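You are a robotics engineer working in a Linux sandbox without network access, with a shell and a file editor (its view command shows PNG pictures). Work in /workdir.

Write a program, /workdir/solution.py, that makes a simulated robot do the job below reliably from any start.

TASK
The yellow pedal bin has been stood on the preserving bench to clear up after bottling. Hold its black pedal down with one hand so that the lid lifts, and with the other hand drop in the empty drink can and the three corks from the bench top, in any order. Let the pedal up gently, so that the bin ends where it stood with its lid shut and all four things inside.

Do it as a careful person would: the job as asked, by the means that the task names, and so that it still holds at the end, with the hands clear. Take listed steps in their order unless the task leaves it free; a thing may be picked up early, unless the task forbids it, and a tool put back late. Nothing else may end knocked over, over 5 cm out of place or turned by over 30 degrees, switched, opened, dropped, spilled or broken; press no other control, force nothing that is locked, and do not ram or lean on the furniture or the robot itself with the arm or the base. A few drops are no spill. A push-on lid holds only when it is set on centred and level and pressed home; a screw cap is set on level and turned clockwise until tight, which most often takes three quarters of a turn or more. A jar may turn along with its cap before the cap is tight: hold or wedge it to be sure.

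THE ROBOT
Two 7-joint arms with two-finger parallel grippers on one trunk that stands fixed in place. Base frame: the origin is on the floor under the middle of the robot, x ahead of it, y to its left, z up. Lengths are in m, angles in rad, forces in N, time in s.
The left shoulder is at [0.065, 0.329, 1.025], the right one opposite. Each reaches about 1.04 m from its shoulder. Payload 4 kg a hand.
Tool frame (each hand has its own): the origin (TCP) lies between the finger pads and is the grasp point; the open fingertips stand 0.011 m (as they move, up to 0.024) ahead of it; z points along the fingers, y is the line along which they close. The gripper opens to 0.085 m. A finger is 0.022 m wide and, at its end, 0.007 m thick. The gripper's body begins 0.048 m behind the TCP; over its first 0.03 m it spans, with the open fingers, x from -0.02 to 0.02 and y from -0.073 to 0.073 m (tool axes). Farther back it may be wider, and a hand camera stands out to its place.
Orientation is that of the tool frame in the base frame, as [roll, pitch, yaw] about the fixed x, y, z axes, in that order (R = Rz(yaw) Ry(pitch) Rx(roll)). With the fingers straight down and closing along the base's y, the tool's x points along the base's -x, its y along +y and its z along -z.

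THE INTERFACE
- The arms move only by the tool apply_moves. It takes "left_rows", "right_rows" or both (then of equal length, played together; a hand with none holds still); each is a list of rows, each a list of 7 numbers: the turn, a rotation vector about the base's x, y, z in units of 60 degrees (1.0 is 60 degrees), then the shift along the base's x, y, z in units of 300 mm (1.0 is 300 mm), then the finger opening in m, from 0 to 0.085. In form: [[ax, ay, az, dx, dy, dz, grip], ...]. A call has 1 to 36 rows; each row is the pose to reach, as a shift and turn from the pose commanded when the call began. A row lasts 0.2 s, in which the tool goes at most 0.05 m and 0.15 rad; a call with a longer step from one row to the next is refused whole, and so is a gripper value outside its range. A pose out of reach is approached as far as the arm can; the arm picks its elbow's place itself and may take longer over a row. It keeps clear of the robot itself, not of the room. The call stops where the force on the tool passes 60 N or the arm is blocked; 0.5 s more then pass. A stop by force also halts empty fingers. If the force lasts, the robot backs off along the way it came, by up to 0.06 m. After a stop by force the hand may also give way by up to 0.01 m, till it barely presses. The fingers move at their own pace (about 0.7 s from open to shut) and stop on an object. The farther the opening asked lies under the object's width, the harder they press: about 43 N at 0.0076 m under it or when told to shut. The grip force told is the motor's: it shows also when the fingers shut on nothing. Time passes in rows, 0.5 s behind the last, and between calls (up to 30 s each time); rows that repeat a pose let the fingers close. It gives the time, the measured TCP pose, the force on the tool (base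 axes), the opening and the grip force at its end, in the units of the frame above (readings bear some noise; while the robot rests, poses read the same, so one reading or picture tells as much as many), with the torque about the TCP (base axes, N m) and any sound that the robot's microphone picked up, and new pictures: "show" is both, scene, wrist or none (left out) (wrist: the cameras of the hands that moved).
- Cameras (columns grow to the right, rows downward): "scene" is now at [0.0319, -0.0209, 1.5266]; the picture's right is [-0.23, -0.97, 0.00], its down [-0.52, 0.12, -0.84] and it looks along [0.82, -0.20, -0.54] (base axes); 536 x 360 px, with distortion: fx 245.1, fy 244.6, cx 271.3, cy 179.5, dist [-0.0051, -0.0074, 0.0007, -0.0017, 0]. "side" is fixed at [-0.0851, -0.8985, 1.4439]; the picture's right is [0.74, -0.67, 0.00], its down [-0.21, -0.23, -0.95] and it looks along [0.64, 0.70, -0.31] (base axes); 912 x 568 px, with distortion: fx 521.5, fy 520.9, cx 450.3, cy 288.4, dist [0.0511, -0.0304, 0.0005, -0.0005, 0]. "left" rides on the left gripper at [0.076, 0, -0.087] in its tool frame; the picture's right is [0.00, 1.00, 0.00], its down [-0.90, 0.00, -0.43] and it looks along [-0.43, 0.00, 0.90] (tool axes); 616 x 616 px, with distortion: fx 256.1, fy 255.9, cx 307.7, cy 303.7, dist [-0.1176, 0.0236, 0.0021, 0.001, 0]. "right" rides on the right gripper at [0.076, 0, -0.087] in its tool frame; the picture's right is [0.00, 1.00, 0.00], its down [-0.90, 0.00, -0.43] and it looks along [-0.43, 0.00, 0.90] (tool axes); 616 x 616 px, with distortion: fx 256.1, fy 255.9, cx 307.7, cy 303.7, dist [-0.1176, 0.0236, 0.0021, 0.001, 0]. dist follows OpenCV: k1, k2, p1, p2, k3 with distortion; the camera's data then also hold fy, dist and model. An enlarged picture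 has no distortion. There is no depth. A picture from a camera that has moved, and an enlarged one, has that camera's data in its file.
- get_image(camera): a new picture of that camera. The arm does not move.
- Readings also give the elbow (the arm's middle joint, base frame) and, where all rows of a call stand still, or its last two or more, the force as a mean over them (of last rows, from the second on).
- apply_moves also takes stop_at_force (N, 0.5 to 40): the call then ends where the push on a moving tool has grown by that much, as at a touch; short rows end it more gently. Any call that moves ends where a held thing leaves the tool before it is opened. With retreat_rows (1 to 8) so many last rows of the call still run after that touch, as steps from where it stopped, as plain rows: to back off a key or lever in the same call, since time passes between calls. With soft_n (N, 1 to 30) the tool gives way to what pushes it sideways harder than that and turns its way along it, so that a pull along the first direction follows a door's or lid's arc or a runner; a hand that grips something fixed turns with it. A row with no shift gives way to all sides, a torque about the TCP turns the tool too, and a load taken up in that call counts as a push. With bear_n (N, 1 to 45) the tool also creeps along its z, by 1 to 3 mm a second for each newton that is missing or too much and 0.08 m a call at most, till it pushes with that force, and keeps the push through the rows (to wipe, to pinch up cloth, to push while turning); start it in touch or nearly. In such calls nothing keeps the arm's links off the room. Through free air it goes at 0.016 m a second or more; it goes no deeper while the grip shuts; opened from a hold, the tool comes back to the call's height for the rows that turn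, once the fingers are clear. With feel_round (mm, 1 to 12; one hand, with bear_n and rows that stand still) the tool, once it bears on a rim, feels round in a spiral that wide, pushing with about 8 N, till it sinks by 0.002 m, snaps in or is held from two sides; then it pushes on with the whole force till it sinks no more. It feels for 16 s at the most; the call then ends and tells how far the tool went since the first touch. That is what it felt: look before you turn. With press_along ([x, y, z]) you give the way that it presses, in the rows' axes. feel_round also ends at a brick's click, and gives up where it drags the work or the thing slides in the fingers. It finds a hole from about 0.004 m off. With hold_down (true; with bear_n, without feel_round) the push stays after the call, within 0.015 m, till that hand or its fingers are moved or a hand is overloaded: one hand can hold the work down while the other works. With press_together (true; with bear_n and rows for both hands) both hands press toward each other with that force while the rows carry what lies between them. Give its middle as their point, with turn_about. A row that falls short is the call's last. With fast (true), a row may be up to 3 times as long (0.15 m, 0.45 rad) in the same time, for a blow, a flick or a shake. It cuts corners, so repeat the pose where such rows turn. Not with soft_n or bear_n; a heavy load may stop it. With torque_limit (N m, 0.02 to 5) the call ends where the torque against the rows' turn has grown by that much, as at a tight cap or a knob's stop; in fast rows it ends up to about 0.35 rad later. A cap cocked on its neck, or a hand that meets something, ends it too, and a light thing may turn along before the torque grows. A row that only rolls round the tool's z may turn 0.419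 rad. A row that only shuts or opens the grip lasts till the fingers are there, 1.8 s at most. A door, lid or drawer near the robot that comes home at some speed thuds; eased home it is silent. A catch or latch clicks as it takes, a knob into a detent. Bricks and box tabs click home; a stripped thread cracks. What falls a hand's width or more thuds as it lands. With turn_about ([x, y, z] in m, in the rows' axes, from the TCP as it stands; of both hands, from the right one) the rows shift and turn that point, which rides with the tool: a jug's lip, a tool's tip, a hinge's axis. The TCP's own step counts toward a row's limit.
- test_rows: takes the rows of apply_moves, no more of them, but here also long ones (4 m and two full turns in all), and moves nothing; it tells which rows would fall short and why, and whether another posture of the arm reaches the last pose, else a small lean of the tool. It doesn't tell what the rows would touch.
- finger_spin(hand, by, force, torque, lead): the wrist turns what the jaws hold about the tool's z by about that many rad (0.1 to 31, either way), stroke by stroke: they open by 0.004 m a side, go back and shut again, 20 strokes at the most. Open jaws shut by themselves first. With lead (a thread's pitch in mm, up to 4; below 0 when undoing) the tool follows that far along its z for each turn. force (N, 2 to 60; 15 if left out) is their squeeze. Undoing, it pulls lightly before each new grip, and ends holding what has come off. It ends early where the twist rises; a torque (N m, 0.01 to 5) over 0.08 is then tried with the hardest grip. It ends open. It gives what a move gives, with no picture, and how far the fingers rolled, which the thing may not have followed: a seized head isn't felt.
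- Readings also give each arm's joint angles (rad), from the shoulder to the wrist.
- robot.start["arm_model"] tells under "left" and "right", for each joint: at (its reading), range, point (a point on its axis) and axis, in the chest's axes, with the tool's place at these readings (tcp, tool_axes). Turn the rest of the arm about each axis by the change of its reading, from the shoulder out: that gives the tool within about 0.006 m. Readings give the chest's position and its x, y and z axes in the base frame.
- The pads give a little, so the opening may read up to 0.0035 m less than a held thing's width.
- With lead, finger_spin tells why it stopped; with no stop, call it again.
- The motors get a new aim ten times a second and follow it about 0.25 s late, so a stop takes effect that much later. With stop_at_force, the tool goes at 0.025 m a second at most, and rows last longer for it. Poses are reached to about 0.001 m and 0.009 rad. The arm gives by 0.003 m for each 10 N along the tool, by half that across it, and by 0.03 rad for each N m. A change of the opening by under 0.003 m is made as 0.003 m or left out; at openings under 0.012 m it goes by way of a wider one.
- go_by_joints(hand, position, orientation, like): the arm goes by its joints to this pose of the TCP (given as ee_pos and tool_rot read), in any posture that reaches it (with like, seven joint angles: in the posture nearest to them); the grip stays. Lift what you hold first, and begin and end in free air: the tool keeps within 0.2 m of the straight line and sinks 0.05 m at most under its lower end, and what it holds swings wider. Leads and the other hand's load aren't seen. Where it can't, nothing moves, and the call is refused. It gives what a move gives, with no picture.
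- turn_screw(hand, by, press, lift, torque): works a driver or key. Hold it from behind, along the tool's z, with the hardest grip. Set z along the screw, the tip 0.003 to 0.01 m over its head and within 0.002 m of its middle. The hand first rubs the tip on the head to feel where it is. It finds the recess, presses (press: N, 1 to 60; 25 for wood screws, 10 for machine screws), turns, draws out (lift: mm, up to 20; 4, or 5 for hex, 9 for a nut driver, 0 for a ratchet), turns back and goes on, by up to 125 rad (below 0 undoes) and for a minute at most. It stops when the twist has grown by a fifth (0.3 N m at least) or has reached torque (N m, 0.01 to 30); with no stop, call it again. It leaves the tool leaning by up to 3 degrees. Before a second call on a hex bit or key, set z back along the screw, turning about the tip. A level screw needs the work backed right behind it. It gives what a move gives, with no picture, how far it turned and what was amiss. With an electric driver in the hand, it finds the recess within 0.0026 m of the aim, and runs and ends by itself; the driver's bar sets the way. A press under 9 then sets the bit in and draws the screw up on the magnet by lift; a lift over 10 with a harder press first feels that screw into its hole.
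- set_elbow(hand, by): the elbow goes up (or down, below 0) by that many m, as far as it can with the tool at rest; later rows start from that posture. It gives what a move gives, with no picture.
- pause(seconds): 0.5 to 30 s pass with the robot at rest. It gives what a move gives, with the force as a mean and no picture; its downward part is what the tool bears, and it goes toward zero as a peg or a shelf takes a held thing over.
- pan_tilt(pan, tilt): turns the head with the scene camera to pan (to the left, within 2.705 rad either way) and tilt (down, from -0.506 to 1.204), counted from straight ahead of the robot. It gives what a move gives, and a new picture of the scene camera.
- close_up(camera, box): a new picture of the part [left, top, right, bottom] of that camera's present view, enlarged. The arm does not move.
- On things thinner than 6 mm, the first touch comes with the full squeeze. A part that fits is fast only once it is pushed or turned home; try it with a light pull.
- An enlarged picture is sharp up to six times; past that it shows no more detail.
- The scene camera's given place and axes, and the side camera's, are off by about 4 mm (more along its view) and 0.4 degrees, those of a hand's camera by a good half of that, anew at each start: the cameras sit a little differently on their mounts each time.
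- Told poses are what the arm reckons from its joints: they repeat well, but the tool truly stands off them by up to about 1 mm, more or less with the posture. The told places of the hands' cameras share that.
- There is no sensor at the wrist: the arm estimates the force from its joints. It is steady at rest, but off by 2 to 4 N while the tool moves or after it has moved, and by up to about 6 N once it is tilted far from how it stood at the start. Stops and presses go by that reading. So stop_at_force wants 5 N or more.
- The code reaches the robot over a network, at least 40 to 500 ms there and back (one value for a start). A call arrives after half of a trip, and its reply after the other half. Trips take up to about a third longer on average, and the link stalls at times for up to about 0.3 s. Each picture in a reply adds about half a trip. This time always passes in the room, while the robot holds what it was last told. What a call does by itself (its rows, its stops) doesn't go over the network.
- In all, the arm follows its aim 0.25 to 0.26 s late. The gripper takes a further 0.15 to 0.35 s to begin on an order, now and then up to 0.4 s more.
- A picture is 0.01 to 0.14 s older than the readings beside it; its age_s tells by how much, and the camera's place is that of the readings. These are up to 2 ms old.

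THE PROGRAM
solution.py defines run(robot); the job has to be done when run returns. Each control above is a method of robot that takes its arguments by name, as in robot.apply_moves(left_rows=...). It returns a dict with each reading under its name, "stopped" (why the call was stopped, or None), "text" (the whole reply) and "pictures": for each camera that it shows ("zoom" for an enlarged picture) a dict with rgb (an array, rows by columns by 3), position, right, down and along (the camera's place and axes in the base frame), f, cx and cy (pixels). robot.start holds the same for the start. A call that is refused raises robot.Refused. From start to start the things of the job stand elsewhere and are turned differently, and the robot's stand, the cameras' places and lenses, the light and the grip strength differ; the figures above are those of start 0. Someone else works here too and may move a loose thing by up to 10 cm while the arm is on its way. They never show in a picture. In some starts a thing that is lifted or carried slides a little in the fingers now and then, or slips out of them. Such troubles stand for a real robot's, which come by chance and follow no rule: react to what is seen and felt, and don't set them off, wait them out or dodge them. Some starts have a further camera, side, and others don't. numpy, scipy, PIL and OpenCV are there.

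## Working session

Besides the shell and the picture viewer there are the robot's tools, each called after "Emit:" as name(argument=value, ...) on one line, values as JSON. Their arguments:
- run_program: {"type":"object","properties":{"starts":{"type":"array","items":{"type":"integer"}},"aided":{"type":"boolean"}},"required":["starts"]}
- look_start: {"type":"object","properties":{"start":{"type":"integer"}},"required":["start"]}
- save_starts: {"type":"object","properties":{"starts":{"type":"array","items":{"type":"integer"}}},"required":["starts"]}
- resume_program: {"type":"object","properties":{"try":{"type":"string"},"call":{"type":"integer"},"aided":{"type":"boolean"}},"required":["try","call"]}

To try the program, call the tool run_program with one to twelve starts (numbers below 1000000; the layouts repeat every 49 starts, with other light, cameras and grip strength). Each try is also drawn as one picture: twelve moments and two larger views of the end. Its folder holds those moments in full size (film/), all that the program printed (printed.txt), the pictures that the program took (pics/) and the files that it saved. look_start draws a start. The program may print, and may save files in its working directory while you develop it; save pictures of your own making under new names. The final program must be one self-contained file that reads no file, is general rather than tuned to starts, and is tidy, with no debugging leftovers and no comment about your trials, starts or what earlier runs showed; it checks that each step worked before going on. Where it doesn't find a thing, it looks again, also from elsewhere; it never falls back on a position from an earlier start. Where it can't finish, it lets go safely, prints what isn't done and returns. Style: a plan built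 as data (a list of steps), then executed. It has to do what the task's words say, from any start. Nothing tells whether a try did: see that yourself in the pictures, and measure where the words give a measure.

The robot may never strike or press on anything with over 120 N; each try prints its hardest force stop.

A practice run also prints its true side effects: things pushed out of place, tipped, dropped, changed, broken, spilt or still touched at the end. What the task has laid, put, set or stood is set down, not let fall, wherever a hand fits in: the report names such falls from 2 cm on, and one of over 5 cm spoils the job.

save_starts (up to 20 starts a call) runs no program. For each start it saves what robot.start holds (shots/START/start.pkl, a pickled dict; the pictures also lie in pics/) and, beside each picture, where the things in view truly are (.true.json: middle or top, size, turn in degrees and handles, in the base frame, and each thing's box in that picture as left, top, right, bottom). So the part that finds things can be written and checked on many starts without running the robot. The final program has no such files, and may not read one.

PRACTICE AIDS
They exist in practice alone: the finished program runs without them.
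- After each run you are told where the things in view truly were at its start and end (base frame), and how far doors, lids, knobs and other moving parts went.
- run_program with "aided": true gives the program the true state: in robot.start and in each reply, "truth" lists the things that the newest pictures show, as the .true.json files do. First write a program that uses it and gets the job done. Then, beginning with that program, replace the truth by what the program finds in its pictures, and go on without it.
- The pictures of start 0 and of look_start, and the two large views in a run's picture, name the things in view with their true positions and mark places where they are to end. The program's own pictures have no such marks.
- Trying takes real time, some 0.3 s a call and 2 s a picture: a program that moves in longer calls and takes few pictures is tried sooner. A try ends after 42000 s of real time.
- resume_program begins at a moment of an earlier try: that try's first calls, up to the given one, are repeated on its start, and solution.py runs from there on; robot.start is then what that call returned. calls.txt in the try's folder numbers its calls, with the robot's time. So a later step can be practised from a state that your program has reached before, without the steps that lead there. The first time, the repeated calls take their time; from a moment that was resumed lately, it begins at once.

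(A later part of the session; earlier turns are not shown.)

```bash
cd /workdir; cat src/p1*.py src/p2*.py
```

```text
"""Hold the pedal of the yellow bin down and drop in the drink can and the three corks.

The head camera surveys the bench. A plan is then built as a list of steps and executed:
things that the dropping hand cannot get at are passed over to its side, the bin is turned
on the spot if its pedal cannot be reached, one hand holds the pedal while the other drops
the things in, the pedal is eased up, and the bin is turned back.

A pose is [x, y, z, heading, pitch, roll] in m and degrees: the fingers point along the
heading, pitched down, and at roll 0 the hand camera is on top.
"""
import itertools
from dataclasses import dataclass, field, replace

import cv2
import numpy as np
from numpy.lib.stride_tricks import sliding_window_view
from scipy.ndimage import map_coordinates
from scipy.optimize import linear_sum_assignment, minimize
from scipy.spatial.distance import cdist
from scipy.spatial.transform import Rotation

SIDES = ("left", "right")
OTHER = {"left": "right", "right": "left"}
OUTWARD = {"left": 1.0, "right": -1.0}
UP = np.array([0.0, 0.0, 1.0])

BENCH_Z, BENCH_LENGTH = 0.86, 1.58
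SHELF_Z, SHELF_DEPTH = 1.48, 0.23
WANTED = {"can": 1, "cork": 3}
SIZES = {"can": (0.033, 0.115), "cork": (0.012, 0.042)}  # radius, length

# Round things are outlined as (height over the bench, radius).
BIN_YELLOW = ((0.024, 0.119), (0.345, 0.119), (0.354, 0.124), (0.366, 0.114), (0.378, 0.075), (0.383, 0.01))
OUTLINES = {"can": ((0.014, 0.033), (0.095, 0.033), (0.115, 0.028)), "cork": ((0.0, 0.0125), (0.042, 0.0125))}
CROCK_POT = ((0.125, 0.06), (0.17, 0.083), (0.25, 0.083), (0.32, 0.053))
CRUET_GLASS = ((0.004, 0.027), (0.025, 0.032), (0.066, 0.031), (0.092, 0.022))
CRUET = (0.035, 0.09)
BIN_RADIUS, BIN_MOUTH, BIN_RIM_Z, BIN_TOP_Z = 0.125, 0.11, 1.208, 1.245

# The bin's black parts: span toward the pedal, half width, span in z.
BIN_PARTS = {"pedal": ((0.124, 0.173), 0.044, (0.894, 0.904)),
             "tab": ((0.122, 0.142), 0.038, (1.208, 1.214)),
             "hinge": ((-0.132, -0.12), 0.033, (1.178, 1.222))}
PEDAL_SPOT, PEDAL_Z, PEDAL_TRAVEL = 0.152, 0.904, 0.028
LID_OPEN = 68.0


class Trouble(Exception):
    """A step did not work out."""


# ---------------------------------------------------------------- geometry

def unit(v):
    return v / np.maximum(np.linalg.norm(v, axis=-1, keepdims=True), 1e-9)


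def dot(a, b):
    return (a * b).sum(-1)


def ramp(values, low, high):
    """0 at `low`, 1 at `high`."""
    return np.clip((values - low) / (high - low), 0, 1)


def wrap(degrees):
    return (degrees + 180.0) % 360.0 - 180.0


def level(degrees):
    """The horizontal unit vector with this heading."""
    a = np.radians(degrees)
    return np.stack([np.cos(a), np.sin(a), np.zeros_like(a)], -1)


def heading_of(v):
    return np.degrees(np.arctan2(v[..., 1], v[..., 0]))


def at_height(xy, z):
    return np.array([xy[0], xy[1], z])


def apart(a, b):
    """Horizontal distance."""
    return np.linalg.norm(a[..., :2] - b[..., :2], axis=-1)


def grid(*axes):
    return np.array(list(itertools.product(*axes)), float)


def frames(poses):
    """Tool axes, as matrix columns, of poses or of their last three numbers."""
    poses = np.asarray(poses, float)
    ahead = level(poses[..., -3])
    pitch, roll = np.radians(poses[..., -2, None]), np.radians(poses[..., -1, None])
    z = ahead * np.cos(pitch) - UP * np.sin(pitch)
    top = ahead * np.sin(pitch) + UP * np.cos(pitch)
    x = top * np.cos(roll) + np.cross(z, top) * np.sin(roll)
    return np.stack([x, np.cross(z, x), z], -1)


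def roll_pitch_yaw(axes):
    """The robot's angles for these tool axes, also where the tool's x is upright."""
    yaw, pitch = np.arctan2(axes[1, 0], axes[0, 0]), np.arctan2(-axes[2, 0], np.hypot(*axes[:2, 0]))
    rolled = Rotation.from_euler("yz", [pitch, yaw]).as_matrix().T @ axes
    return [float(angle) for angle in (np.arctan2(rolled[2, 1], rolled[1, 1]), pitch, yaw)]


def aimed(points, angles, lead=(0.0, 0.0, 0.0)):
    """Poses with these angles that put the tool point `lead` at `points`."""
    places = points - frames(angles) @ np.asarray(lead, float)
    return np.concatenate([places, np.broadcast_to(angles, places.shape)], -1)


def shifted(poses, by):
    moved = np.array(poses, float)
    moved[..., :3] += by
    return moved


def backed(poses, distance):
    return shifted(poses, -distance * frames(poses)[..., 2])


def between(a, b, count):
    """`count` poses from a to b, on an axis before the last."""
    share = np.linspace(0.0, 1.0, count)[:, None]
    return a[..., None, :] * (1 - share) + b[..., None, :] * share


def rings(foot, outline, axis=UP, count=32):
    """Points on a body of revolution."""
    first = unit(np.cross(axis, [0.3, 0.2, 0.9]))
    angle = np.linspace(0, 2 * np.pi, count, endpoint=False)[:, None]
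    circle = np.cos(angle) * first + np.sin(angle) * np.cross(axis, first)
    return np.concatenate([foot + height * axis + radius * circle for height, radius in outline])


# ---------------------------------------------------------------- the room

@dataclass
class Cylinder:
    centre: np.ndarray
    radius: float
    half: float
    axis: np.ndarray = field(default_factory=UP.copy)

    def distance(self, points):
        offset = points - self.centre
        along = offset @ self.axis
        out = np.sqrt(np.maximum(dot(offset, offset) - along ** 2, 0)) - self.radius
        over = np.abs(along) - self.half
        return np.minimum(np.maximum(out, over), 0) + np.hypot(np.maximum(out, 0), np.maximum(over, 0))

    def corners(self):
        return rings(self.centre, ((-self.half, self.radius), (self.half, self.radius)), self.axis)


def post(xy, radius, top, bottom=BENCH_Z):
    return Cylinder(at_height(xy, (top + bottom) / 2), radius, (top - bottom) / 2)


class Box:
    """An upright box with spans along a heading, to the left of it and in z."""

    def __init__(self, origin, heading, *spans):
        self.axes = np.array([level(heading), level(heading + 90.0), UP])
        spans = np.array(spans, float)
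        self.centre = at_height(origin, 0.0) + spans.mean(1) @ self.axes
        self.half = np.ptp(spans, axis=1) / 2

    def distance(self, points):
        out = np.abs((points - self.centre) @ self.axes.T) - self.half
        return np.minimum(out.max(-1), 0) + np.linalg.norm(np.maximum(out, 0), axis=-1)

    def corners(self):
        return self.centre + (grid((-1, 1), (-1, 1), (-1, 1)) * self.half) @ self.axes


@dataclass
class Balls:
    balls: np.ndarray  # rows of x, y, z, radius

    def distance(self, points):
        return (cdist(points, self.balls[:, :3]) - self.balls[:, 3]).min(1, initial=1.0)


@dataclass
class Bench:
    heading: float  # toward the wall
    front: float
    wall: float
    end: float      # its right end, counted to the left

    def local(self, points):
        return points @ level(self.heading), points @ level(self.heading + 90.0)

    def point(self, depth, along):
        depth, along = np.asarray(depth)[..., None], np.asarray(along)[..., None]
        return depth * level(self.heading) + along * level(self.heading + 90.0) + BENCH_Z * UP

    def shifted(self, by):
        depth, along = self.local(at_height(by, 0.0))
        return Bench(self.heading, self.front + depth, self.wall + depth, self.end + along)

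    def inset(self, points):
        """How far points lie inside the edges of the top."""
        depth, along = self.local(points)
        return np.min([depth - self.front, self.wall - depth, along - self.end, self.end + BENCH_LENGTH - along], 0)

    def solids(self):
        """The wall, the shelf with its brackets, and the cabinet past the right end with its handles."""
        spans = [((self.wall, 3), (-3, 3), (0, 3)),
                 ((self.wall - 0.03, 3), (-3, 3), (SHELF_Z - 0.09, 3)),
                 ((self.wall - SHELF_DEPTH, 3), (-3, 3), (SHELF_Z, 3)),
                 ((self.front - 0.08, 3), (-3, self.end - 0.03), (0, 3)),
                 ((self.front - 0.14, 3), (-3, self.end - 0.07), (0, 3))]
        return [Box((0, 0), self.heading, *s) for s in spans]


def crock_solids(xy, heading):
    """The vinegar crock with its tap, on a round seat with four splayed legs."""
    steps = ((0.091, 0.095, 0.125), (0.085, 0.125, 0.275), (0.068, 0.275, 0.323))
    tap = post(xy - 0.105 * level(heading)[:2], 0.032, BENCH_Z + 0.2, BENCH_Z + 0.11)
    legs = [Cylinder(at_height(xy, BENCH_Z + 0.05) + 0.092 * out, 0.011, 0.052, unit(UP - 0.2 * out))
            for out in level(heading + np.arange(45.0, 360.0, 90.0))]
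    return [post(xy, radius, BENCH_Z + top, BENCH_Z + bottom) for radius, bottom, top in steps] + [tap] + legs


def crusher_solids(front, heading):
    """The can crusher with its raised lever, from the middle of its plate's front edge."""
    steps = (((0, 0.26), 0.063, 0.025), ((0.13, 0.26), 0.035, 0.27), ((0.19, 0.26), 0.018, 0.47))
    return [Box(front, heading, span, (-half, half), (BENCH_Z, BENCH_Z + top)) for span, half, top in steps]


@dataclass
class Bin:
    xy: np.ndarray
    yaw: float = 0.0    # where its pedal points
    lid: float = 0.0    # how far its lid is raised
    rough: bool = True  # placed by the head camera alone

    def part(self, name):
        out, half, heights = BIN_PARTS[name]
        return Box(self.xy, self.yaw, out, (-half, half), heights)

    def pedal_spot(self):
        return at_height(self.xy, PEDAL_Z) + PEDAL_SPOT * level(self.yaw)

    def body(self):
        return post(self.xy, BIN_RADIUS, BIN_RIM_Z if self.lid else BIN_TOP_Z)

    def lid_axes(self):
        """The middle of the lid's rim, the way from there to its tab, and the way in which it bulges."""
        axes = frames([self.yaw, -self.lid, 0.0])
        return at_height(self.xy, BIN_RIM_Z) + BIN_RADIUS * (axes[:, 2] - level(self.yaw)), axes[:, 2], axes[:, 0]

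    def raised_lid(self):
        middle, along, normal = self.lid_axes()
        return [Cylinder(middle + 0.015 * normal, BIN_RADIUS + 0.003, 0.022, normal),
                Cylinder(middle + 0.12 * along + 0.004 * normal, 0.04, 0.008, normal)]

    def room_for_lid(self, bench):
        """How far from the wall the lid stays when it is right up."""
        middle, _, normal = replace(self, lid=LID_OPEN).lid_axes()
        dome = rings(middle - (BIN_RIM_Z - BENCH_Z) * normal, BIN_YELLOW[2:], normal)
        return bench.wall - bench.local(dome)[0].max()

    def solids(self, pedal=True):
        lid = self.raised_lid() if self.lid else [self.part("tab")]
        return [self.body(), self.part("hinge")] + lid + [self.part("pedal")] * pedal

    def swept(self):
        """The rings through which its pedal and its lid's parts go as it is turned."""
        return [post(self.xy, 0.18, PEDAL_Z + 0.005), post(self.xy, 0.146, BIN_TOP_Z - 0.015, 1.175)]


@dataclass(eq=False)
class Thing:
    kind: str
    xy: np.ndarray
    lying: float = None  # the heading of its axis, if it does not stand
    rough: bool = True   # placed by the head camera

    def solid(self):
        radius, length = SIZES[self.kind]
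        if self.lying is None:
            return post(self.xy, radius, BENCH_Z + length)
        return Cylinder(at_height(self.xy, BENCH_Z + radius), radius, length / 2, level(self.lying))

    def is_like(self, other):
        """Whether a grasp that was chosen for the other one suits this one, once shifted."""
        if self.lying is None or other.lying is None:
            return self.lying is other.lying and apart(self.xy, other.xy) < 0.02
        return abs(wrap(2 * (self.lying - other.lying))) < 24 and apart(self.xy, other.xy) < 0.02

    def outline(self):
        """Points on the part of it that stands out from the wood."""
        solid, length = self.solid(), SIZES[self.kind][1]
        return rings(solid.centre - length / 2 * solid.axis, OUTLINES[self.kind], solid.axis, 16)

    def balls(self):
        """Spheres (x, y, z, radius) that fill it."""
        solid = self.solid()
        steps = np.linspace(-1, 1, 3)[:, None] * (solid.half - 0.6 * solid.radius)
        return np.c_[solid.centre + steps * solid.axis, np.full(3, 1.15 * solid.radius)]


@dataclass
class Room:
    bin: Bin = None
    bench: Bench = None
    crock: list = field(default_factory=list)  # this and the next three are lists of solids
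    crusher: list = field(default_factory=list)
    clutter: list = field(default_factory=list)
    cruet: list = field(default_factory=list)
    things: list = field(default_factory=list)  # the can and the corks that lie about

    def others(self):
        """The solids on the bench that hide what is behind them."""
        return self.crock + self.crusher + self.clutter + self.bin.solids()

    def surroundings(self, without=()):
        """All solids but the bin's."""
        loose = [thing.solid() for thing in self.things if thing not in without]
        return self.bench.solids() + self.crock + self.crusher + self.clutter + self.cruet + loose

    def solids(self, without=()):
        return self.surroundings(without) + self.bin.solids()

    def free_places(self, thing, solids):
        """Places near the bench's front to set a thing down, with costs for distance and closeness; best first."""
        bench = self.bench
        middle = bench.local(at_height(self.bin.xy, 0))[1]
        places = bench.point(*grid(bench.front + np.arange(0.07, 0.24, 0.04), middle + np.arange(-0.6, 0.6, 0.04)).T)
        probes = np.c_[places + 0.03 * UP, np.full(len(places), SIZES[thing.kind][0])][:, None]
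        gaps = gap_to(solids + self.bin.swept(), probes)
        costs = 1.5 * apart(places, thing.xy) + ramp(gaps, 0.09, 0.03) + 0.3 * ramp(bench.inset(places), 0.15, 0.07)
        free = (gaps > 0.05) & (bench.inset(places) > 0.06)
        return sorted(zip(places[free, :2], costs[free]), key=lambda place: place[1])


def gap_to(solids, balls):
    """The least gap between each set of spheres [..., n, 4] and the solids, up to 0.1 m."""
    sets = balls.reshape(-1, *balls.shape[-2:])
    points, radii = sets[..., :3], sets[..., 3]
    middles = points.mean(1)
    extents = (np.linalg.norm(points - middles[:, None], axis=-1) + radii).max(1)
    least = np.full(len(sets), 0.1)
    for solid in solids:
        near = np.nonzero(solid.distance(middles) - extents < least)[0]
        if len(near):
            gaps = solid.distance(points[near].reshape(-1, 3)).reshape(len(near), -1) - radii[near]
            least[near] = np.minimum(least[near], gaps.min(1))
    return least.reshape(balls.shape[:-2])


# ---------------------------------------------------------------- the arms

FULL_OPEN = 0.085
TRUNK = post((0.0, 0.0), 0.09, 1.65, 0.0)


def finger_reach(opening):
    """How far the fingertips stand ahead of the TCP."""
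    return np.sqrt(0.0575 ** 2 - (opening / 2 - 0.0057) ** 2) - 0.033


def finger_balls(opening):
    """Spheres in the tool frame that fill the two finger pads."""
    y, tip = opening / 2 + 0.0035, finger_reach(opening)
    return grid((-0.005, 0.005), (-y, y), (tip - 0.006, tip - 0.022), (0.007,))


def hand_balls(opening):
    """Spheres in the tool frame that fill the hand behind the pads, with its cameras."""
    w, tip, share = opening / 2, finger_reach(opening), opening / FULL_OPEN
    joint = np.array([w + 0.024, tip - 0.051])
    knuckle = np.array([0.055 + 0.007 * share, -0.064 - 0.023 * share])
    paired = [(0, w + 0.011, tip - 0.036, 0.014), (0, *joint, 0.015), (0, *(joint + knuckle) / 2, 0.017),
              (0, *knuckle, 0.019), (0, w / 2 + 0.011, -0.056, 0.02), (0, 0.026, -0.078, 0.026),
              (0.06, 0.026, -0.16, 0.028)]
    single = [(0, 0, -0.105, 0.043), (0, 0, -0.14, 0.046), (0, 0, -0.185, 0.049), (0, 0, -0.23, 0.052),
              (0.081, 0, -0.098, 0.031), (0.055, 0, -0.125, 0.024)]
    return np.concatenate([paired, np.array(paired) * [1, -1, 1, 1], single])


def gripper_balls(opening):
    return np.concatenate([finger_balls(opening), hand_balls(opening)])


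def placed(balls, places, axes):
    """Spheres of the tool frame in the base frame."""
    centres = places[..., None, :] + balls[:, :3] @ np.swapaxes(axes, -1, -2)
    return np.concatenate([centres, np.broadcast_to(balls[:, 3:], centres.shape[:-1] + (1,))], -1)


def link_balls(shoulder, elbow, wrist):
    """Spheres that fill the upper arm, the forearm and the wrist joint."""
    stations = [(shoulder, elbow, share, 0.065) for share in (0.25, 0.5, 0.75)]
    stations += [(elbow, wrist, *s) for s in ((0, 0.08), (0.25, 0.065), (0.5, 0.055), (0.75, 0.062), (1, 0.072))]
    centres = np.stack([a + share * (b - a) for a, b, share, _ in stations], -2)
    radii = np.array([[s[3]] for s in stations])
    return np.concatenate([centres, np.broadcast_to(radii, centres.shape[:-1] + (1,))], -1)


class Arm:
    """The kinematics of one arm, which is worked with its elbow up."""

    def __init__(self, start, side):
        model, chest = start["arm_model"][side], np.array(start["chest position"])
        self.zero = np.array(model["at"])
        self.limits = np.array(model["range"])[:, 1]
        self.points = np.array(model["point"]) + chest
        self.joint_axes = unit(np.array(model["axis"]))
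        self.tcp = np.array(model["tcp"]) + chest
        self.tool_axes = np.array(model["tool_axes"]).T
        self.shoulder = at_height(self.points[0], self.points[1, 2])
        self.upper, self.fore, self.tool = np.linalg.norm(
            np.diff([*self.points[[1, 3, 5]], self.tcp], axis=0), axis=1)

    def forward(self, joints):
        """The TCP, the tool's axes and the joints' places at these joint angles."""
        turn, shift, places = np.eye(3), np.zeros(3), []
        turns = Rotation.from_rotvec(self.joint_axes * (joints - self.zero)[:, None]).as_matrix()
        for point, own in zip(self.points, turns):
            places.append(turn @ point + shift)
            shift, turn = turn @ (point - own @ point) + shift, turn @ own
        return turn @ self.tcp + shift, turn @ self.tool_axes, places

    def balls_at(self, joints, opening):
        tcp, axes, places = self.forward(np.asarray(joints))
        return np.concatenate([link_balls(self.shoulder, places[3], places[5]),
                               placed(gripper_balls(opening), tcp, axes)])

    def balls_in(self, pose, opening):
        return np.concatenate([self.limb(pose)[0], placed(gripper_balls(opening), pose[:3], frames(pose))])

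    def bearing(self, point):
        return float(heading_of(point[:2] - self.shoulder[:2]))

    def solve(self, poses):
        """The joint angles, the elbow and the wrist at these poses, and how much reach and range is to spare."""
        axes = frames(poses)
        tool = axes[..., 2]
        wrist = poses[..., :3] - self.tool * tool
        span = np.linalg.norm(wrist - self.shoulder, axis=-1)
        line = unit(wrist - self.shoulder)
        side = unit(np.cross(UP, line))
        along = (self.upper ** 2 - self.fore ** 2 + span ** 2) / (2 * span)
        rise = np.sqrt(np.maximum(self.upper ** 2 - along ** 2, 0))
        elbow = self.shoulder + along[..., None] * line + rise[..., None] * np.cross(line, side)
        upper, fore = unit(elbow - self.shoulder), unit(wrist - elbow)
        ahead, aside, under = dot(tool, fore), dot(tool, side), dot(tool, np.cross(side, fore))
        carried = side - (aside / np.maximum(1 + ahead, 0.1))[..., None] * (fore + tool)
        twist, bend = np.arctan2(dot(carried, axes[..., 0]), -dot(carried, axes[..., 1])), np.arctan2(aside, under)
        sense = self.joint_axes[0, 2]
        joints = np.stack([sense * np.radians(heading_of(line)), np.arctan2(dot(np.cross(UP, upper), side), upper[..., 2]),
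                           0 * span, np.arccos(dot(upper, fore).clip(-1, 1)), -sense * bend,
                           np.arccos(ahead.clip(-1, 1)), sense * (twist + bend)], -1)
        to_wrist_flip = np.hypot(aside, np.maximum(under, 0)) - 0.05
        spare = np.min([self.upper + self.fore - 0.012 - span, apart(wrist, self.shoulder) - 0.14,
                        0.3 * to_wrist_flip, 0.12 * (self.limits - 0.12 - np.abs(joints)).min(-1)], 0)
        return joints, elbow, wrist, spare

    def posture(self, pose):
        return self.solve(pose)[0]

    def limb(self, poses):
        """The links' spheres at these poses, and how much is to spare."""
        _, elbow, wrist, spare = self.solve(poses)
        return link_balls(self.shoulder, elbow, wrist), spare

    def straying(self, joints, goal, middle):
        """How far from its middle pose the hand passes when the joints go evenly to a goal."""
        passed, meant = (self.balls_at(j, FULL_OPEN)[-len(gripper_balls(0.0)):]
                         for j in ((joints + self.posture(goal)) / 2, self.posture(middle)))
        return np.linalg.norm(passed - meant, axis=1).max()
```

```bash
cd /workdir; cat src/p5*.py src/p6*.py
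```

```text
# ---------------------------------------------------------------- choosing poses

NO_LOAD = np.zeros((0, 4))
TIP = (0.0, 0.0, 0.02)  # the middle of the shut fingertips
LOOK_BACK = 0.1         # a thing is looked at from this far behind its grasp
LONGEST_HOP = 0.35
TIGHT = -0.01           # how far the generous hand model may overlap where nothing else fits
SQUEEZE = {"can": 0.004, "cork": 0.006}
WALL_TOUCH, WALL_CLEAR = 0.13, 0.168  # the fingertips' distance from the bin's axis


@dataclass
class Choice:
    """A chosen pose, or several, with its cost."""
    poses: np.ndarray
    cost: float


@dataclass
class Space:
    """What one arm has to keep clear of."""
    arm: Arm
    solids: list
    other_arm: np.ndarray

    def clearance(self, poses, opening, load=NO_LOAD, touching=(), low=False):
        """The least gap at each pose (below 0 if out of reach), and the reach to spare.

        The fingers may meet the solids in `touching`. With `low`, they may come close to the bench.
        """
        links, spare = self.arm.limb(poses)
        gaps, reached = np.full(spare.shape, -1.0), spare > 0
        if reached.any():
            links, places, axes = links[reached], poses[reached][:, :3], frames(poses[reached])
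            hand = placed(hand_balls(opening), places, axes)
            front = placed(np.concatenate([finger_balls(opening), load]), places, axes)
            whole = np.concatenate([hand, front], 1)
            gaps[reached] = np.min([
                gap_to(self.solids, whole), gap_to(touching, hand), gap_to([*self.solids, *touching], links) - 0.015,
                gap_to([Balls(self.other_arm), TRUNK], np.concatenate([whole, links], 1)) - 0.025,
                ((whole[..., 2] - whole[..., 3]).min(1) - BENCH_Z) * (6.0 if low else 1.0)], 0)
        return gaps, spare

    def costs(self, options, opening, least=0.004, **details):
        """The cost of tight gaps and short reach for options [n, k, 6]; infinite where one does not fit."""
        costs = np.full(len(options), np.inf)
        fits = (self.arm.limb(options)[1] > 0).all(1)
        gaps, spare = (values.min(1) for values in self.clearance(options[fits], opening, **details))
        tight = 2 * ramp(gaps, 0.03, 0.0) ** 2 + ramp(spare, 0.04, 0.0) ** 2 + 500 * np.maximum(0.004 - gaps, 0)
        costs[fits] = np.where(gaps > least, tight, np.inf)
        return costs

    def route(self, start, goal, opening, load=NO_LOAD, bench=None):
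        """Poses that lead from start to goal by clear straight legs. A load stays over the bench."""
        ends = np.array([start, goal])
        end_gaps, end_spare = self.clearance(ends, opening, load)

        def fits(poses):
            away = np.stack([travel(poses, end) for end in ends], -1)
            good = self.clearance(poses, opening, load)[0] >= np.minimum(margin, (end_gaps - 0.003 + 0.1 * away).min(-1))
            good |= (away[..., 0] < 0.04) & (end_spare[0] <= 0)
            if len(load):
                good &= bench.inset(poses[..., :3]) >= min(0.05, bench.inset(ends[:, :3]).min() - 0.015)
            return good

        def clear(firsts, lasts):
            firsts, lasts = np.broadcast_arrays(firsts, lasts)
            good = fits(between(firsts, lasts, 8)).all(-1)
            if good.any():
                count = int(travel(firsts[good], lasts[good]).max() / 0.015) + 2
                good[good] = fits(between(firsts[good], lasts[good], count)).all(-1)
            return good

        def grown(ways, nodes):
            """The ways by which nodes are reached, straight from where the ways begin or from their nearest end."""
            tips = np.array([way[-1] for way in ways])
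            parents, good = np.zeros(len(nodes), int), clear(tips[0], nodes)
            if len(ways) > 1:
                parents[~good] = 1 + travel(tips[1:, None], nodes[~good]).argmin(0)
                good[~good] = clear(tips[parents[~good]], nodes[~good])
            return {i: ways[parents[i]] + [nodes[i]] for i in np.nonzero(good)[0]}

        random = np.random.default_rng(0)
        for margin, count in ((0.035, 600), (0.022, 600), (0.012, 1000), (0.005, 3000)):
            if clear(ends[:1], ends[1:])[0]:
                return [goal]
            nodes = start + random.uniform(-0.2, 1.2, (count, 2)).clip(0, 1).repeat(3, 1) * (goal - start)
            nodes += random.normal(size=(count, 6)) * random.uniform(0, 1, (count, 1)) * [.2, .2, .15, 25, 20, 10]
            nodes = nodes[fits(nodes)]
            nodes = nodes[np.argsort(travel(start, nodes) + travel(nodes, goal))]
            outward, inward = [[start]], [[goal]]
            for batch in np.array_split(nodes, len(nodes) // 30 + 1):
                firsts, lasts = grown(outward, batch), grown(inward, batch)
                ways = [firsts[i][1:] + lasts[i][-2::-1] for i in firsts if i in lasts]
                if ways:
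                    return min(ways, key=len)
                outward, inward = outward + list(firsts.values()), inward + list(lasts.values())
        raise Trouble("there is no clear way for the arm")

    def hop(self, joints, start, goal, opening, load):
        """The farthest pose on a straight leg that the joints can go to evenly without straying into anything."""
        while travel(start, goal) > 0.025:
            gap = self.clearance(between(start, goal, 7)[1:-1], opening, load)[0].min()
            if (self.arm.straying(joints, goal, (start + goal) / 2) < np.clip(0.5 * gap, 0.003, 0.03)
                    and travel(start, goal) < LONGEST_HOP):
                break
            goal = start + 0.75 * (goal - start)
        return goal


def travel(a, b):
    """How far the hand goes between poses, turning included."""
    return np.hypot(np.linalg.norm(a[..., :3] - b[..., :3], axis=-1),
                    0.003 * np.linalg.norm(a[..., 3:] - b[..., 3:], axis=-1))


def cheapest(options, costs):
    best = np.argmin(costs) if len(costs) else None
    return Choice(options[best], costs[best]) if best is not None and np.isfinite(costs[best]) else None


def opening_for(thing):
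    return FULL_OPEN if thing.kind == "can" else 0.048 if thing.lying is None else 0.064


def grasp_options(space, thing):
    """Poses [n, 5, 6] that come in on a thing and lift it, and their costs."""
    bearing, (radius, length) = space.arm.bearing(thing.xy), SIZES[thing.kind]

    def weigh(angles, aside, least):
        pitch = np.radians(angles[:, 1])
        height = radius if thing.lying is not None else length - min(0.028, 0.4 * length)
        height = np.maximum(height, 0.0035 + 0.0125 * np.sin(pitch) + 0.011 * np.abs(np.cos(pitch)))
        grasps = aimed(at_height(thing.xy, BENCH_Z) + height[:, None] * UP, angles, (0, aside, 0.012))
        options = np.stack([backed(grasps, back) for back in (LOOK_BACK, 0.06, 0.03, 0)] + [lifted(grasps)], 1)
        awkward = ((angles[:, 1] - 70) / 40) ** 2 + ((angles[:, 0] - bearing) / 100) ** 2
        return options, space.costs(options, opening_for(thing), least, low=True) + awkward

    headings = bearing + np.arange(-100.0, 101.0, 10.0)
    if thing.lying is not None:
        headings = thing.lying + np.arange(-360.0, 361.0, 180.0 if thing.kind == "can" else 90.0)
        headings = (headings[np.abs(headings - bearing) < 110, None] + [-8, 0, 8]).ravel()
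    angles = grid(headings, np.arange(30.0, 91.0, 7.5), [0])
    options, costs = weigh(angles, 0.0, 2.5 * TIGHT)
    if costs.min() < 3.5 or np.isinf(costs).all():
        return options, np.where(costs < 5.0, costs, np.inf)
    # In a tight place, the angles are refined and the fingers go in off centre.
    angles = (angles[np.argsort(costs)[:6], None] + grid((-6, -3, 0, 3, 6), (-3.75, 0), [0])).reshape(-1, 3)
    options, costs = zip(*(weigh(angles, aside, TIGHT) for aside in (-0.005, 0.0, 0.005)))
    return np.concatenate(options), np.concatenate(costs)


def lifted(grasps):
    return backed(shifted(grasps, 0.03 * UP), 0.02)


def load_of(thing, grasp):
    """Spheres in the tool frame for a thing in the fingers."""
    balls = thing.balls()
    return np.c_[(balls[:, :3] - grasp[:3]) @ frames(grasp), balls[:, 3] + 0.003]


def choose_look(space, spot, opening, distances=(0.2, 0.26), pitch=70.0):
    """A pose from which the hand camera sees the bench around a spot, at about this pitch."""
    bearing = space.arm.bearing(spot)
    angles = grid(bearing + np.arange(-60.0, 61.0, 15.0), (20, 35, 50, 65, 80), [0])
    options = np.concatenate([aimed(spot, angles, (0, 0, ahead)) for ahead in distances])[:, None]
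    return cheapest(options, space.costs(options, opening) + ((options[:, 0, 4] - pitch) / 40) ** 2
                    + ((options[:, 0, 3] - bearing) / 80) ** 2)


def choose_drop(space, bin_, load, opening):
    """Poses before and at the place from which a load falls into the open bin."""
    bearing = space.arm.bearing(bin_.xy)
    shifts = grid((0, 0.02, 0.04), (0, 0.025, 0.05), (0.04, 0.065, 0.09, 0.12))
    points = at_height(bin_.xy, BIN_RIM_Z) + shifts @ [level(bin_.yaw), -level(bearing), UP]
    angles = grid(bearing + np.arange(-48.0, 49.0, 12.0), np.arange(-12.0, 73.0, 12.0), [0])
    drops = aimed(points[:, None], angles, load[:, :3].mean(0)).reshape(-1, 6)
    balls = placed(load, drops[:, :3], frames(drops))
    to_rim = BIN_MOUTH - (apart(balls, bin_.xy) + balls[..., 3]).max(1)
    drops, to_rim = drops[to_rim > 0.015], to_rim[to_rim > 0.015]
    options = np.stack([shifted(drops, -0.07 * level(drops[:, 3])), drops], 1)
    return cheapest(options, space.costs(options, opening, load=load) + ramp(to_rim, 0.06, 0.0) ** 2
                    + 4 * (drops[:, 2] - BIN_RIM_Z) + ((drops[:, 3] - bearing) / 80) ** 2)


def choose_press(space, bin_, side):
    """Poses for the shut fingertips: off the pedal, over it, on it and at the end of its travel."""
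    bearing = space.arm.bearing(bin_.xy)
    inward = bearing + wrap(bin_.yaw + 180 - bearing)
    angles = grid(inward + np.arange(-80.0, 81.0, 10.0), np.arange(20.0, 71.0, 10.0), (-90, -45, 0, 45, 90))
    aside = np.repeat((-0.02, 0.0, 0.02), len(angles))
    spots = bin_.pedal_spot() + 0.008 * UP + aside[:, None] * level(bin_.yaw + 90)
    on = aimed(spots, np.tile(angles, (3, 1)), TIP)
    over = shifted(on, 0.015 * UP)
    options = np.stack([backed(over, 0.08), over, on, shifted(on, -PEDAL_TRAVEL * UP)], 1)
    outward = -OUTWARD[side] * (on[:, 3] - bearing)
    return cheapest(options, space.costs(options, 0.0, low=True) + 15 * np.abs(aside) + (on[:, 5] / 120) ** 2
                    + ((on[:, 4] - 48) / 40) ** 2 + ((outward - 30) / 60) ** 2)


def wall_poses(xy, grip, distance, turn=0.0):
    """A hand's poses by the bin's wall. Its grip is [place round the bin, z, heading, pitch, roll]."""
    points = at_height(xy, 0.0) + distance * level(grip[..., 0] + turn) + grip[..., 1:2] * UP
    return aimed(points, grip[..., 2:], TIP)


def choose_stroke(spaces, bin_, turn):
    """Each hand's grip for turning the bin between two fingertips, and how far one stroke turns; or None."""
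    axis, step = heading_of(bin_.xy), 5.0
    offsets, best = np.arange(-60.0, 61.0, step), (np.inf, None)
    for z in (0.96, 1.0, 1.04, 1.08, 1.12):
        grips, costs = {}, {}
        for side in SIDES:
            angles = grid(axis - OUTWARD[side] * np.arange(-10.0, 81.0, 7.5), (14, 26, 38), (-90 * OUTWARD[side], 0))
            places = grid(axis + 90 * OUTWARD[side] + offsets, [z])
            grip = grips[side] = np.array([[[*place, *angle] for place in places] for angle in angles])
            options = np.stack([wall_poses(bin_.xy, grip, r) for r in (WALL_TOUCH, WALL_CLEAR)], 2)
            wall = [post(bin_.xy, BIN_RADIUS - 0.01, BIN_TOP_Z)]
            cost = spaces[side].costs(options.reshape(-1, 2, 6), 0.0, touching=wall).reshape(grip.shape[:2])
            costs[side] = cost + ((grip[..., 3] - 20) / 40) ** 2 + 0.3 * (grip[..., 4] == 0) + 8 * (z - BENCH_Z)
        for steps in range(2, int(np.clip(np.ceil(abs(turn) / step), 2, 9)) + 1):
            windows = {side: sliding_window_view(costs[side], steps + 1, 1).max(2) for side in SIDES}
            left, right = np.meshgrid(*(np.arange(windows[side].shape[1]) for side in SIDES), indexing="ij")
            skew = step * np.abs(left - right)  # unless the two places are nearly opposite, the bin slips out
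            total = windows["left"].min(0)[left] + windows["right"].min(0)[right] + (skew / 6) ** 2 - 0.5 * steps
            total[skew > 15] = np.inf
            if total.min() < best[0]:
                firsts = dict(zip(SIDES, np.unravel_index(total.argmin(), total.shape)))
                chosen = {side: grips[side][windows[side][:, i].argmin(), i + steps * (turn < 0)]
                          for side, i in firsts.items()}
                best = total.min(), (chosen, np.sign(turn) * min(step * steps, abs(turn)))
    return best[1]


# ---------------------------------------------------------------- planning

MOVE_COST, HANDLING_COST, SETBACK_COST, LEFT_OUT_COST = 2.0, 2.5, 3.0, 20.0
LID_MARGIN = 0.015  # from the wall, where the bin is moved
CAN_LOAD = np.array([[0, 0, z, 0.041] for z in (0.004, 0.042, 0.079)])


@dataclass
class Approach:
    """One way to do the job: how the bin is turned and shifted, which hand presses, and what the other drops in."""
    turn: float = 0.0
    shift: np.ndarray = field(default_factory=lambda: np.zeros(2))
    pedal_hand: str = ""
    cost: float = 0.0
    moves: list = field(default_factory=list)  # what is moved over first: hand, thing, new place
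    things: list = field(default_factory=list)

    def moves_bin(self):
        return bool(self.turn or self.shift.any())


class Planner:
    """Weighs the ways to get the things that lie about into the bin."""

    def __init__(self, room, arms, parks, setbacks):
        self.room, self.arms = room, arms
        self.setbacks = {thing: sum(apart(thing.xy, xy) < 0.03 for xy in setbacks) for thing in room.things}
        self.parked = {side: arms[side].balls_in(parks[side], FULL_OPEN) for side in SIDES}

    def space(self, side, solids, other_arm=None):
        return Space(self.arms[side], solids, self.parked[OTHER[side]] if other_arm is None else other_arm)

    def best(self, turned, first_handling):
        """The cheapest approach for a bin that has been turned by so much already."""
        room = self.room
        best = Approach(cost=LEFT_OUT_COST * len(room.things) + 10.0)
        if not room.things:
            return best
        solids = room.surroundings(room.things) + room.bin.swept()
        movable = choose_stroke({side: self.space(side, solids) for side in SIDES}, room.bin, 30.0)
        turns = [turn for turn in np.arange(-180.0, 181.0, 15.0) if abs(turn + turned) <= 200] if movable else [0.0]
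        for turn, side in itertools.product(sorted(turns, key=abs), SIDES):
            spare = replace(room.bin, yaw=room.bin.yaw + turn).room_for_lid(room.bench)
            pull = max(LID_MARGIN - spare, 0.0) if movable and (turn or spare < 0) else 0.0
            approach = Approach(turn, -pull * level(room.bench.heading)[:2], side, abs(turn) / 40 + 10 * pull)
            approach.cost += HANDLING_COST * (first_handling and approach.moves_bin())
            if approach.cost < best.cost:
                self.weigh(approach, best.cost)
                best = min(best, approach, key=lambda a: a.cost)
        return best

    def weigh(self, approach, limit):
        """Works out an approach's moves and its cost, as long as that stays under the limit."""
        room, pedal_hand, drop_hand = self.room, approach.pedal_hand, OTHER[approach.pedal_hand]
        stages = [Bin(room.bin.xy + share * approach.shift, room.bin.yaw + share * approach.turn)
                  for share in np.linspace(0, 1, int(abs(approach.turn) / 10) + 2)]
        turned, opened, fixed = stages[-1], replace(stages[-1], lid=LID_OPEN), room.surroundings(room.things)
        edges = np.array([np.r_[stage.part("pedal").corners(), stage.body().corners()] for stage in stages])
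        gaps = gap_to(fixed, np.pad(edges, ((0, 0), (0, 0), (0, 1)))[..., None, :])
        press = choose_press(self.space(pedal_hand, fixed + turned.solids(pedal=False)), turned, pedal_hand)
        if not press or (gaps < np.minimum(0.012, gaps[0] - 0.003)).any():
            approach.cost = np.inf
            return
        pressing = self.arms[pedal_hand].balls_in(press.poses[-1], 0.0)
        drop = choose_drop(self.space(drop_hand, fixed + opened.solids(), pressing), opened, CAN_LOAD, FULL_OPEN)
        approach.cost += press.cost + drop.cost if drop else np.inf
        taken = [turned.body()] + [stage.part("pedal") for stage in stages]
        taken += [Balls(self.arms[pedal_hand].balls_in(pose, 0.0)) for pose in press.poses]
        standing_now = list(room.things)

        def grasp_cost(thing, others):
            if gap_to(taken, thing.balls()) < 0.015:
                return np.inf
            solids = fixed + opened.solids() + [other.solid() for other in others]
            return grasp_options(self.space(drop_hand, solids, pressing), thing)[1].min()

        costs = {}
        for thing in room.things:
            if approach.cost + sum(min(cost, MOVE_COST) for cost in costs.values()) >= limit:
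                approach.cost = np.inf
                return
            costs[thing] = grasp_cost(thing, set(room.things) - {thing}) + SETBACK_COST * self.setbacks[thing] ** 2
        for thing in sorted(room.things, key=lambda t: np.linalg.norm(t.xy)):
            cost, others = costs[thing], [other for other in standing_now if other is not thing]
            if cost > MOVE_COST + 0.5 and approach.cost + MOVE_COST < limit:
                move_cost, hand, moved = self.best_move(thing, others, grasp_cost)
                move_cost += SETBACK_COST * max(self.setbacks[thing] - 1, 0) ** 2
                if move_cost < min(cost, LEFT_OUT_COST):
                    cost, standing_now = move_cost, others + [moved]
                    approach.moves.append((hand, thing, moved.xy))
            approach.cost += min(cost, LEFT_OUT_COST)
            approach.things += [thing] * bool(cost < LEFT_OUT_COST)

    def best_move(self, thing, others, grasp_cost):
        """The cost, the hand and the moved thing for the best place to move a thing over to."""
        room = self.room
        solids = room.solids(room.things) + [other.solid() for other in others]
        picks = {side: grasp_options(self.space(side, solids), thing) for side in SIDES}
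        best = (np.inf, None, None)
        for place, place_cost in room.free_places(thing, solids):
            if MOVE_COST + place_cost >= best[0]:
                break
            moved = replace(thing, xy=place)
            cost = MOVE_COST + place_cost + grasp_cost(moved, others)
            for side in SIDES if cost < best[0] else ():
                pick, pick_costs = picks[side]
                both = pick_costs + set_down_costs(self.space(side, solids), moved, pick)
                best = min(best, (cost + 0.5 * both.min(), side, moved), key=lambda move: move[0])
        return best


def set_down_costs(space, moved, picks):
    """For each way to pick a thing up, the cost of setting it down with the same pitch."""
    options, costs = grasp_options(space, moved)
    return np.where(np.abs(picks[:, None, 0, 4] - options[None, :, 0, 4]) < 4, costs, np.inf).min(1)
```

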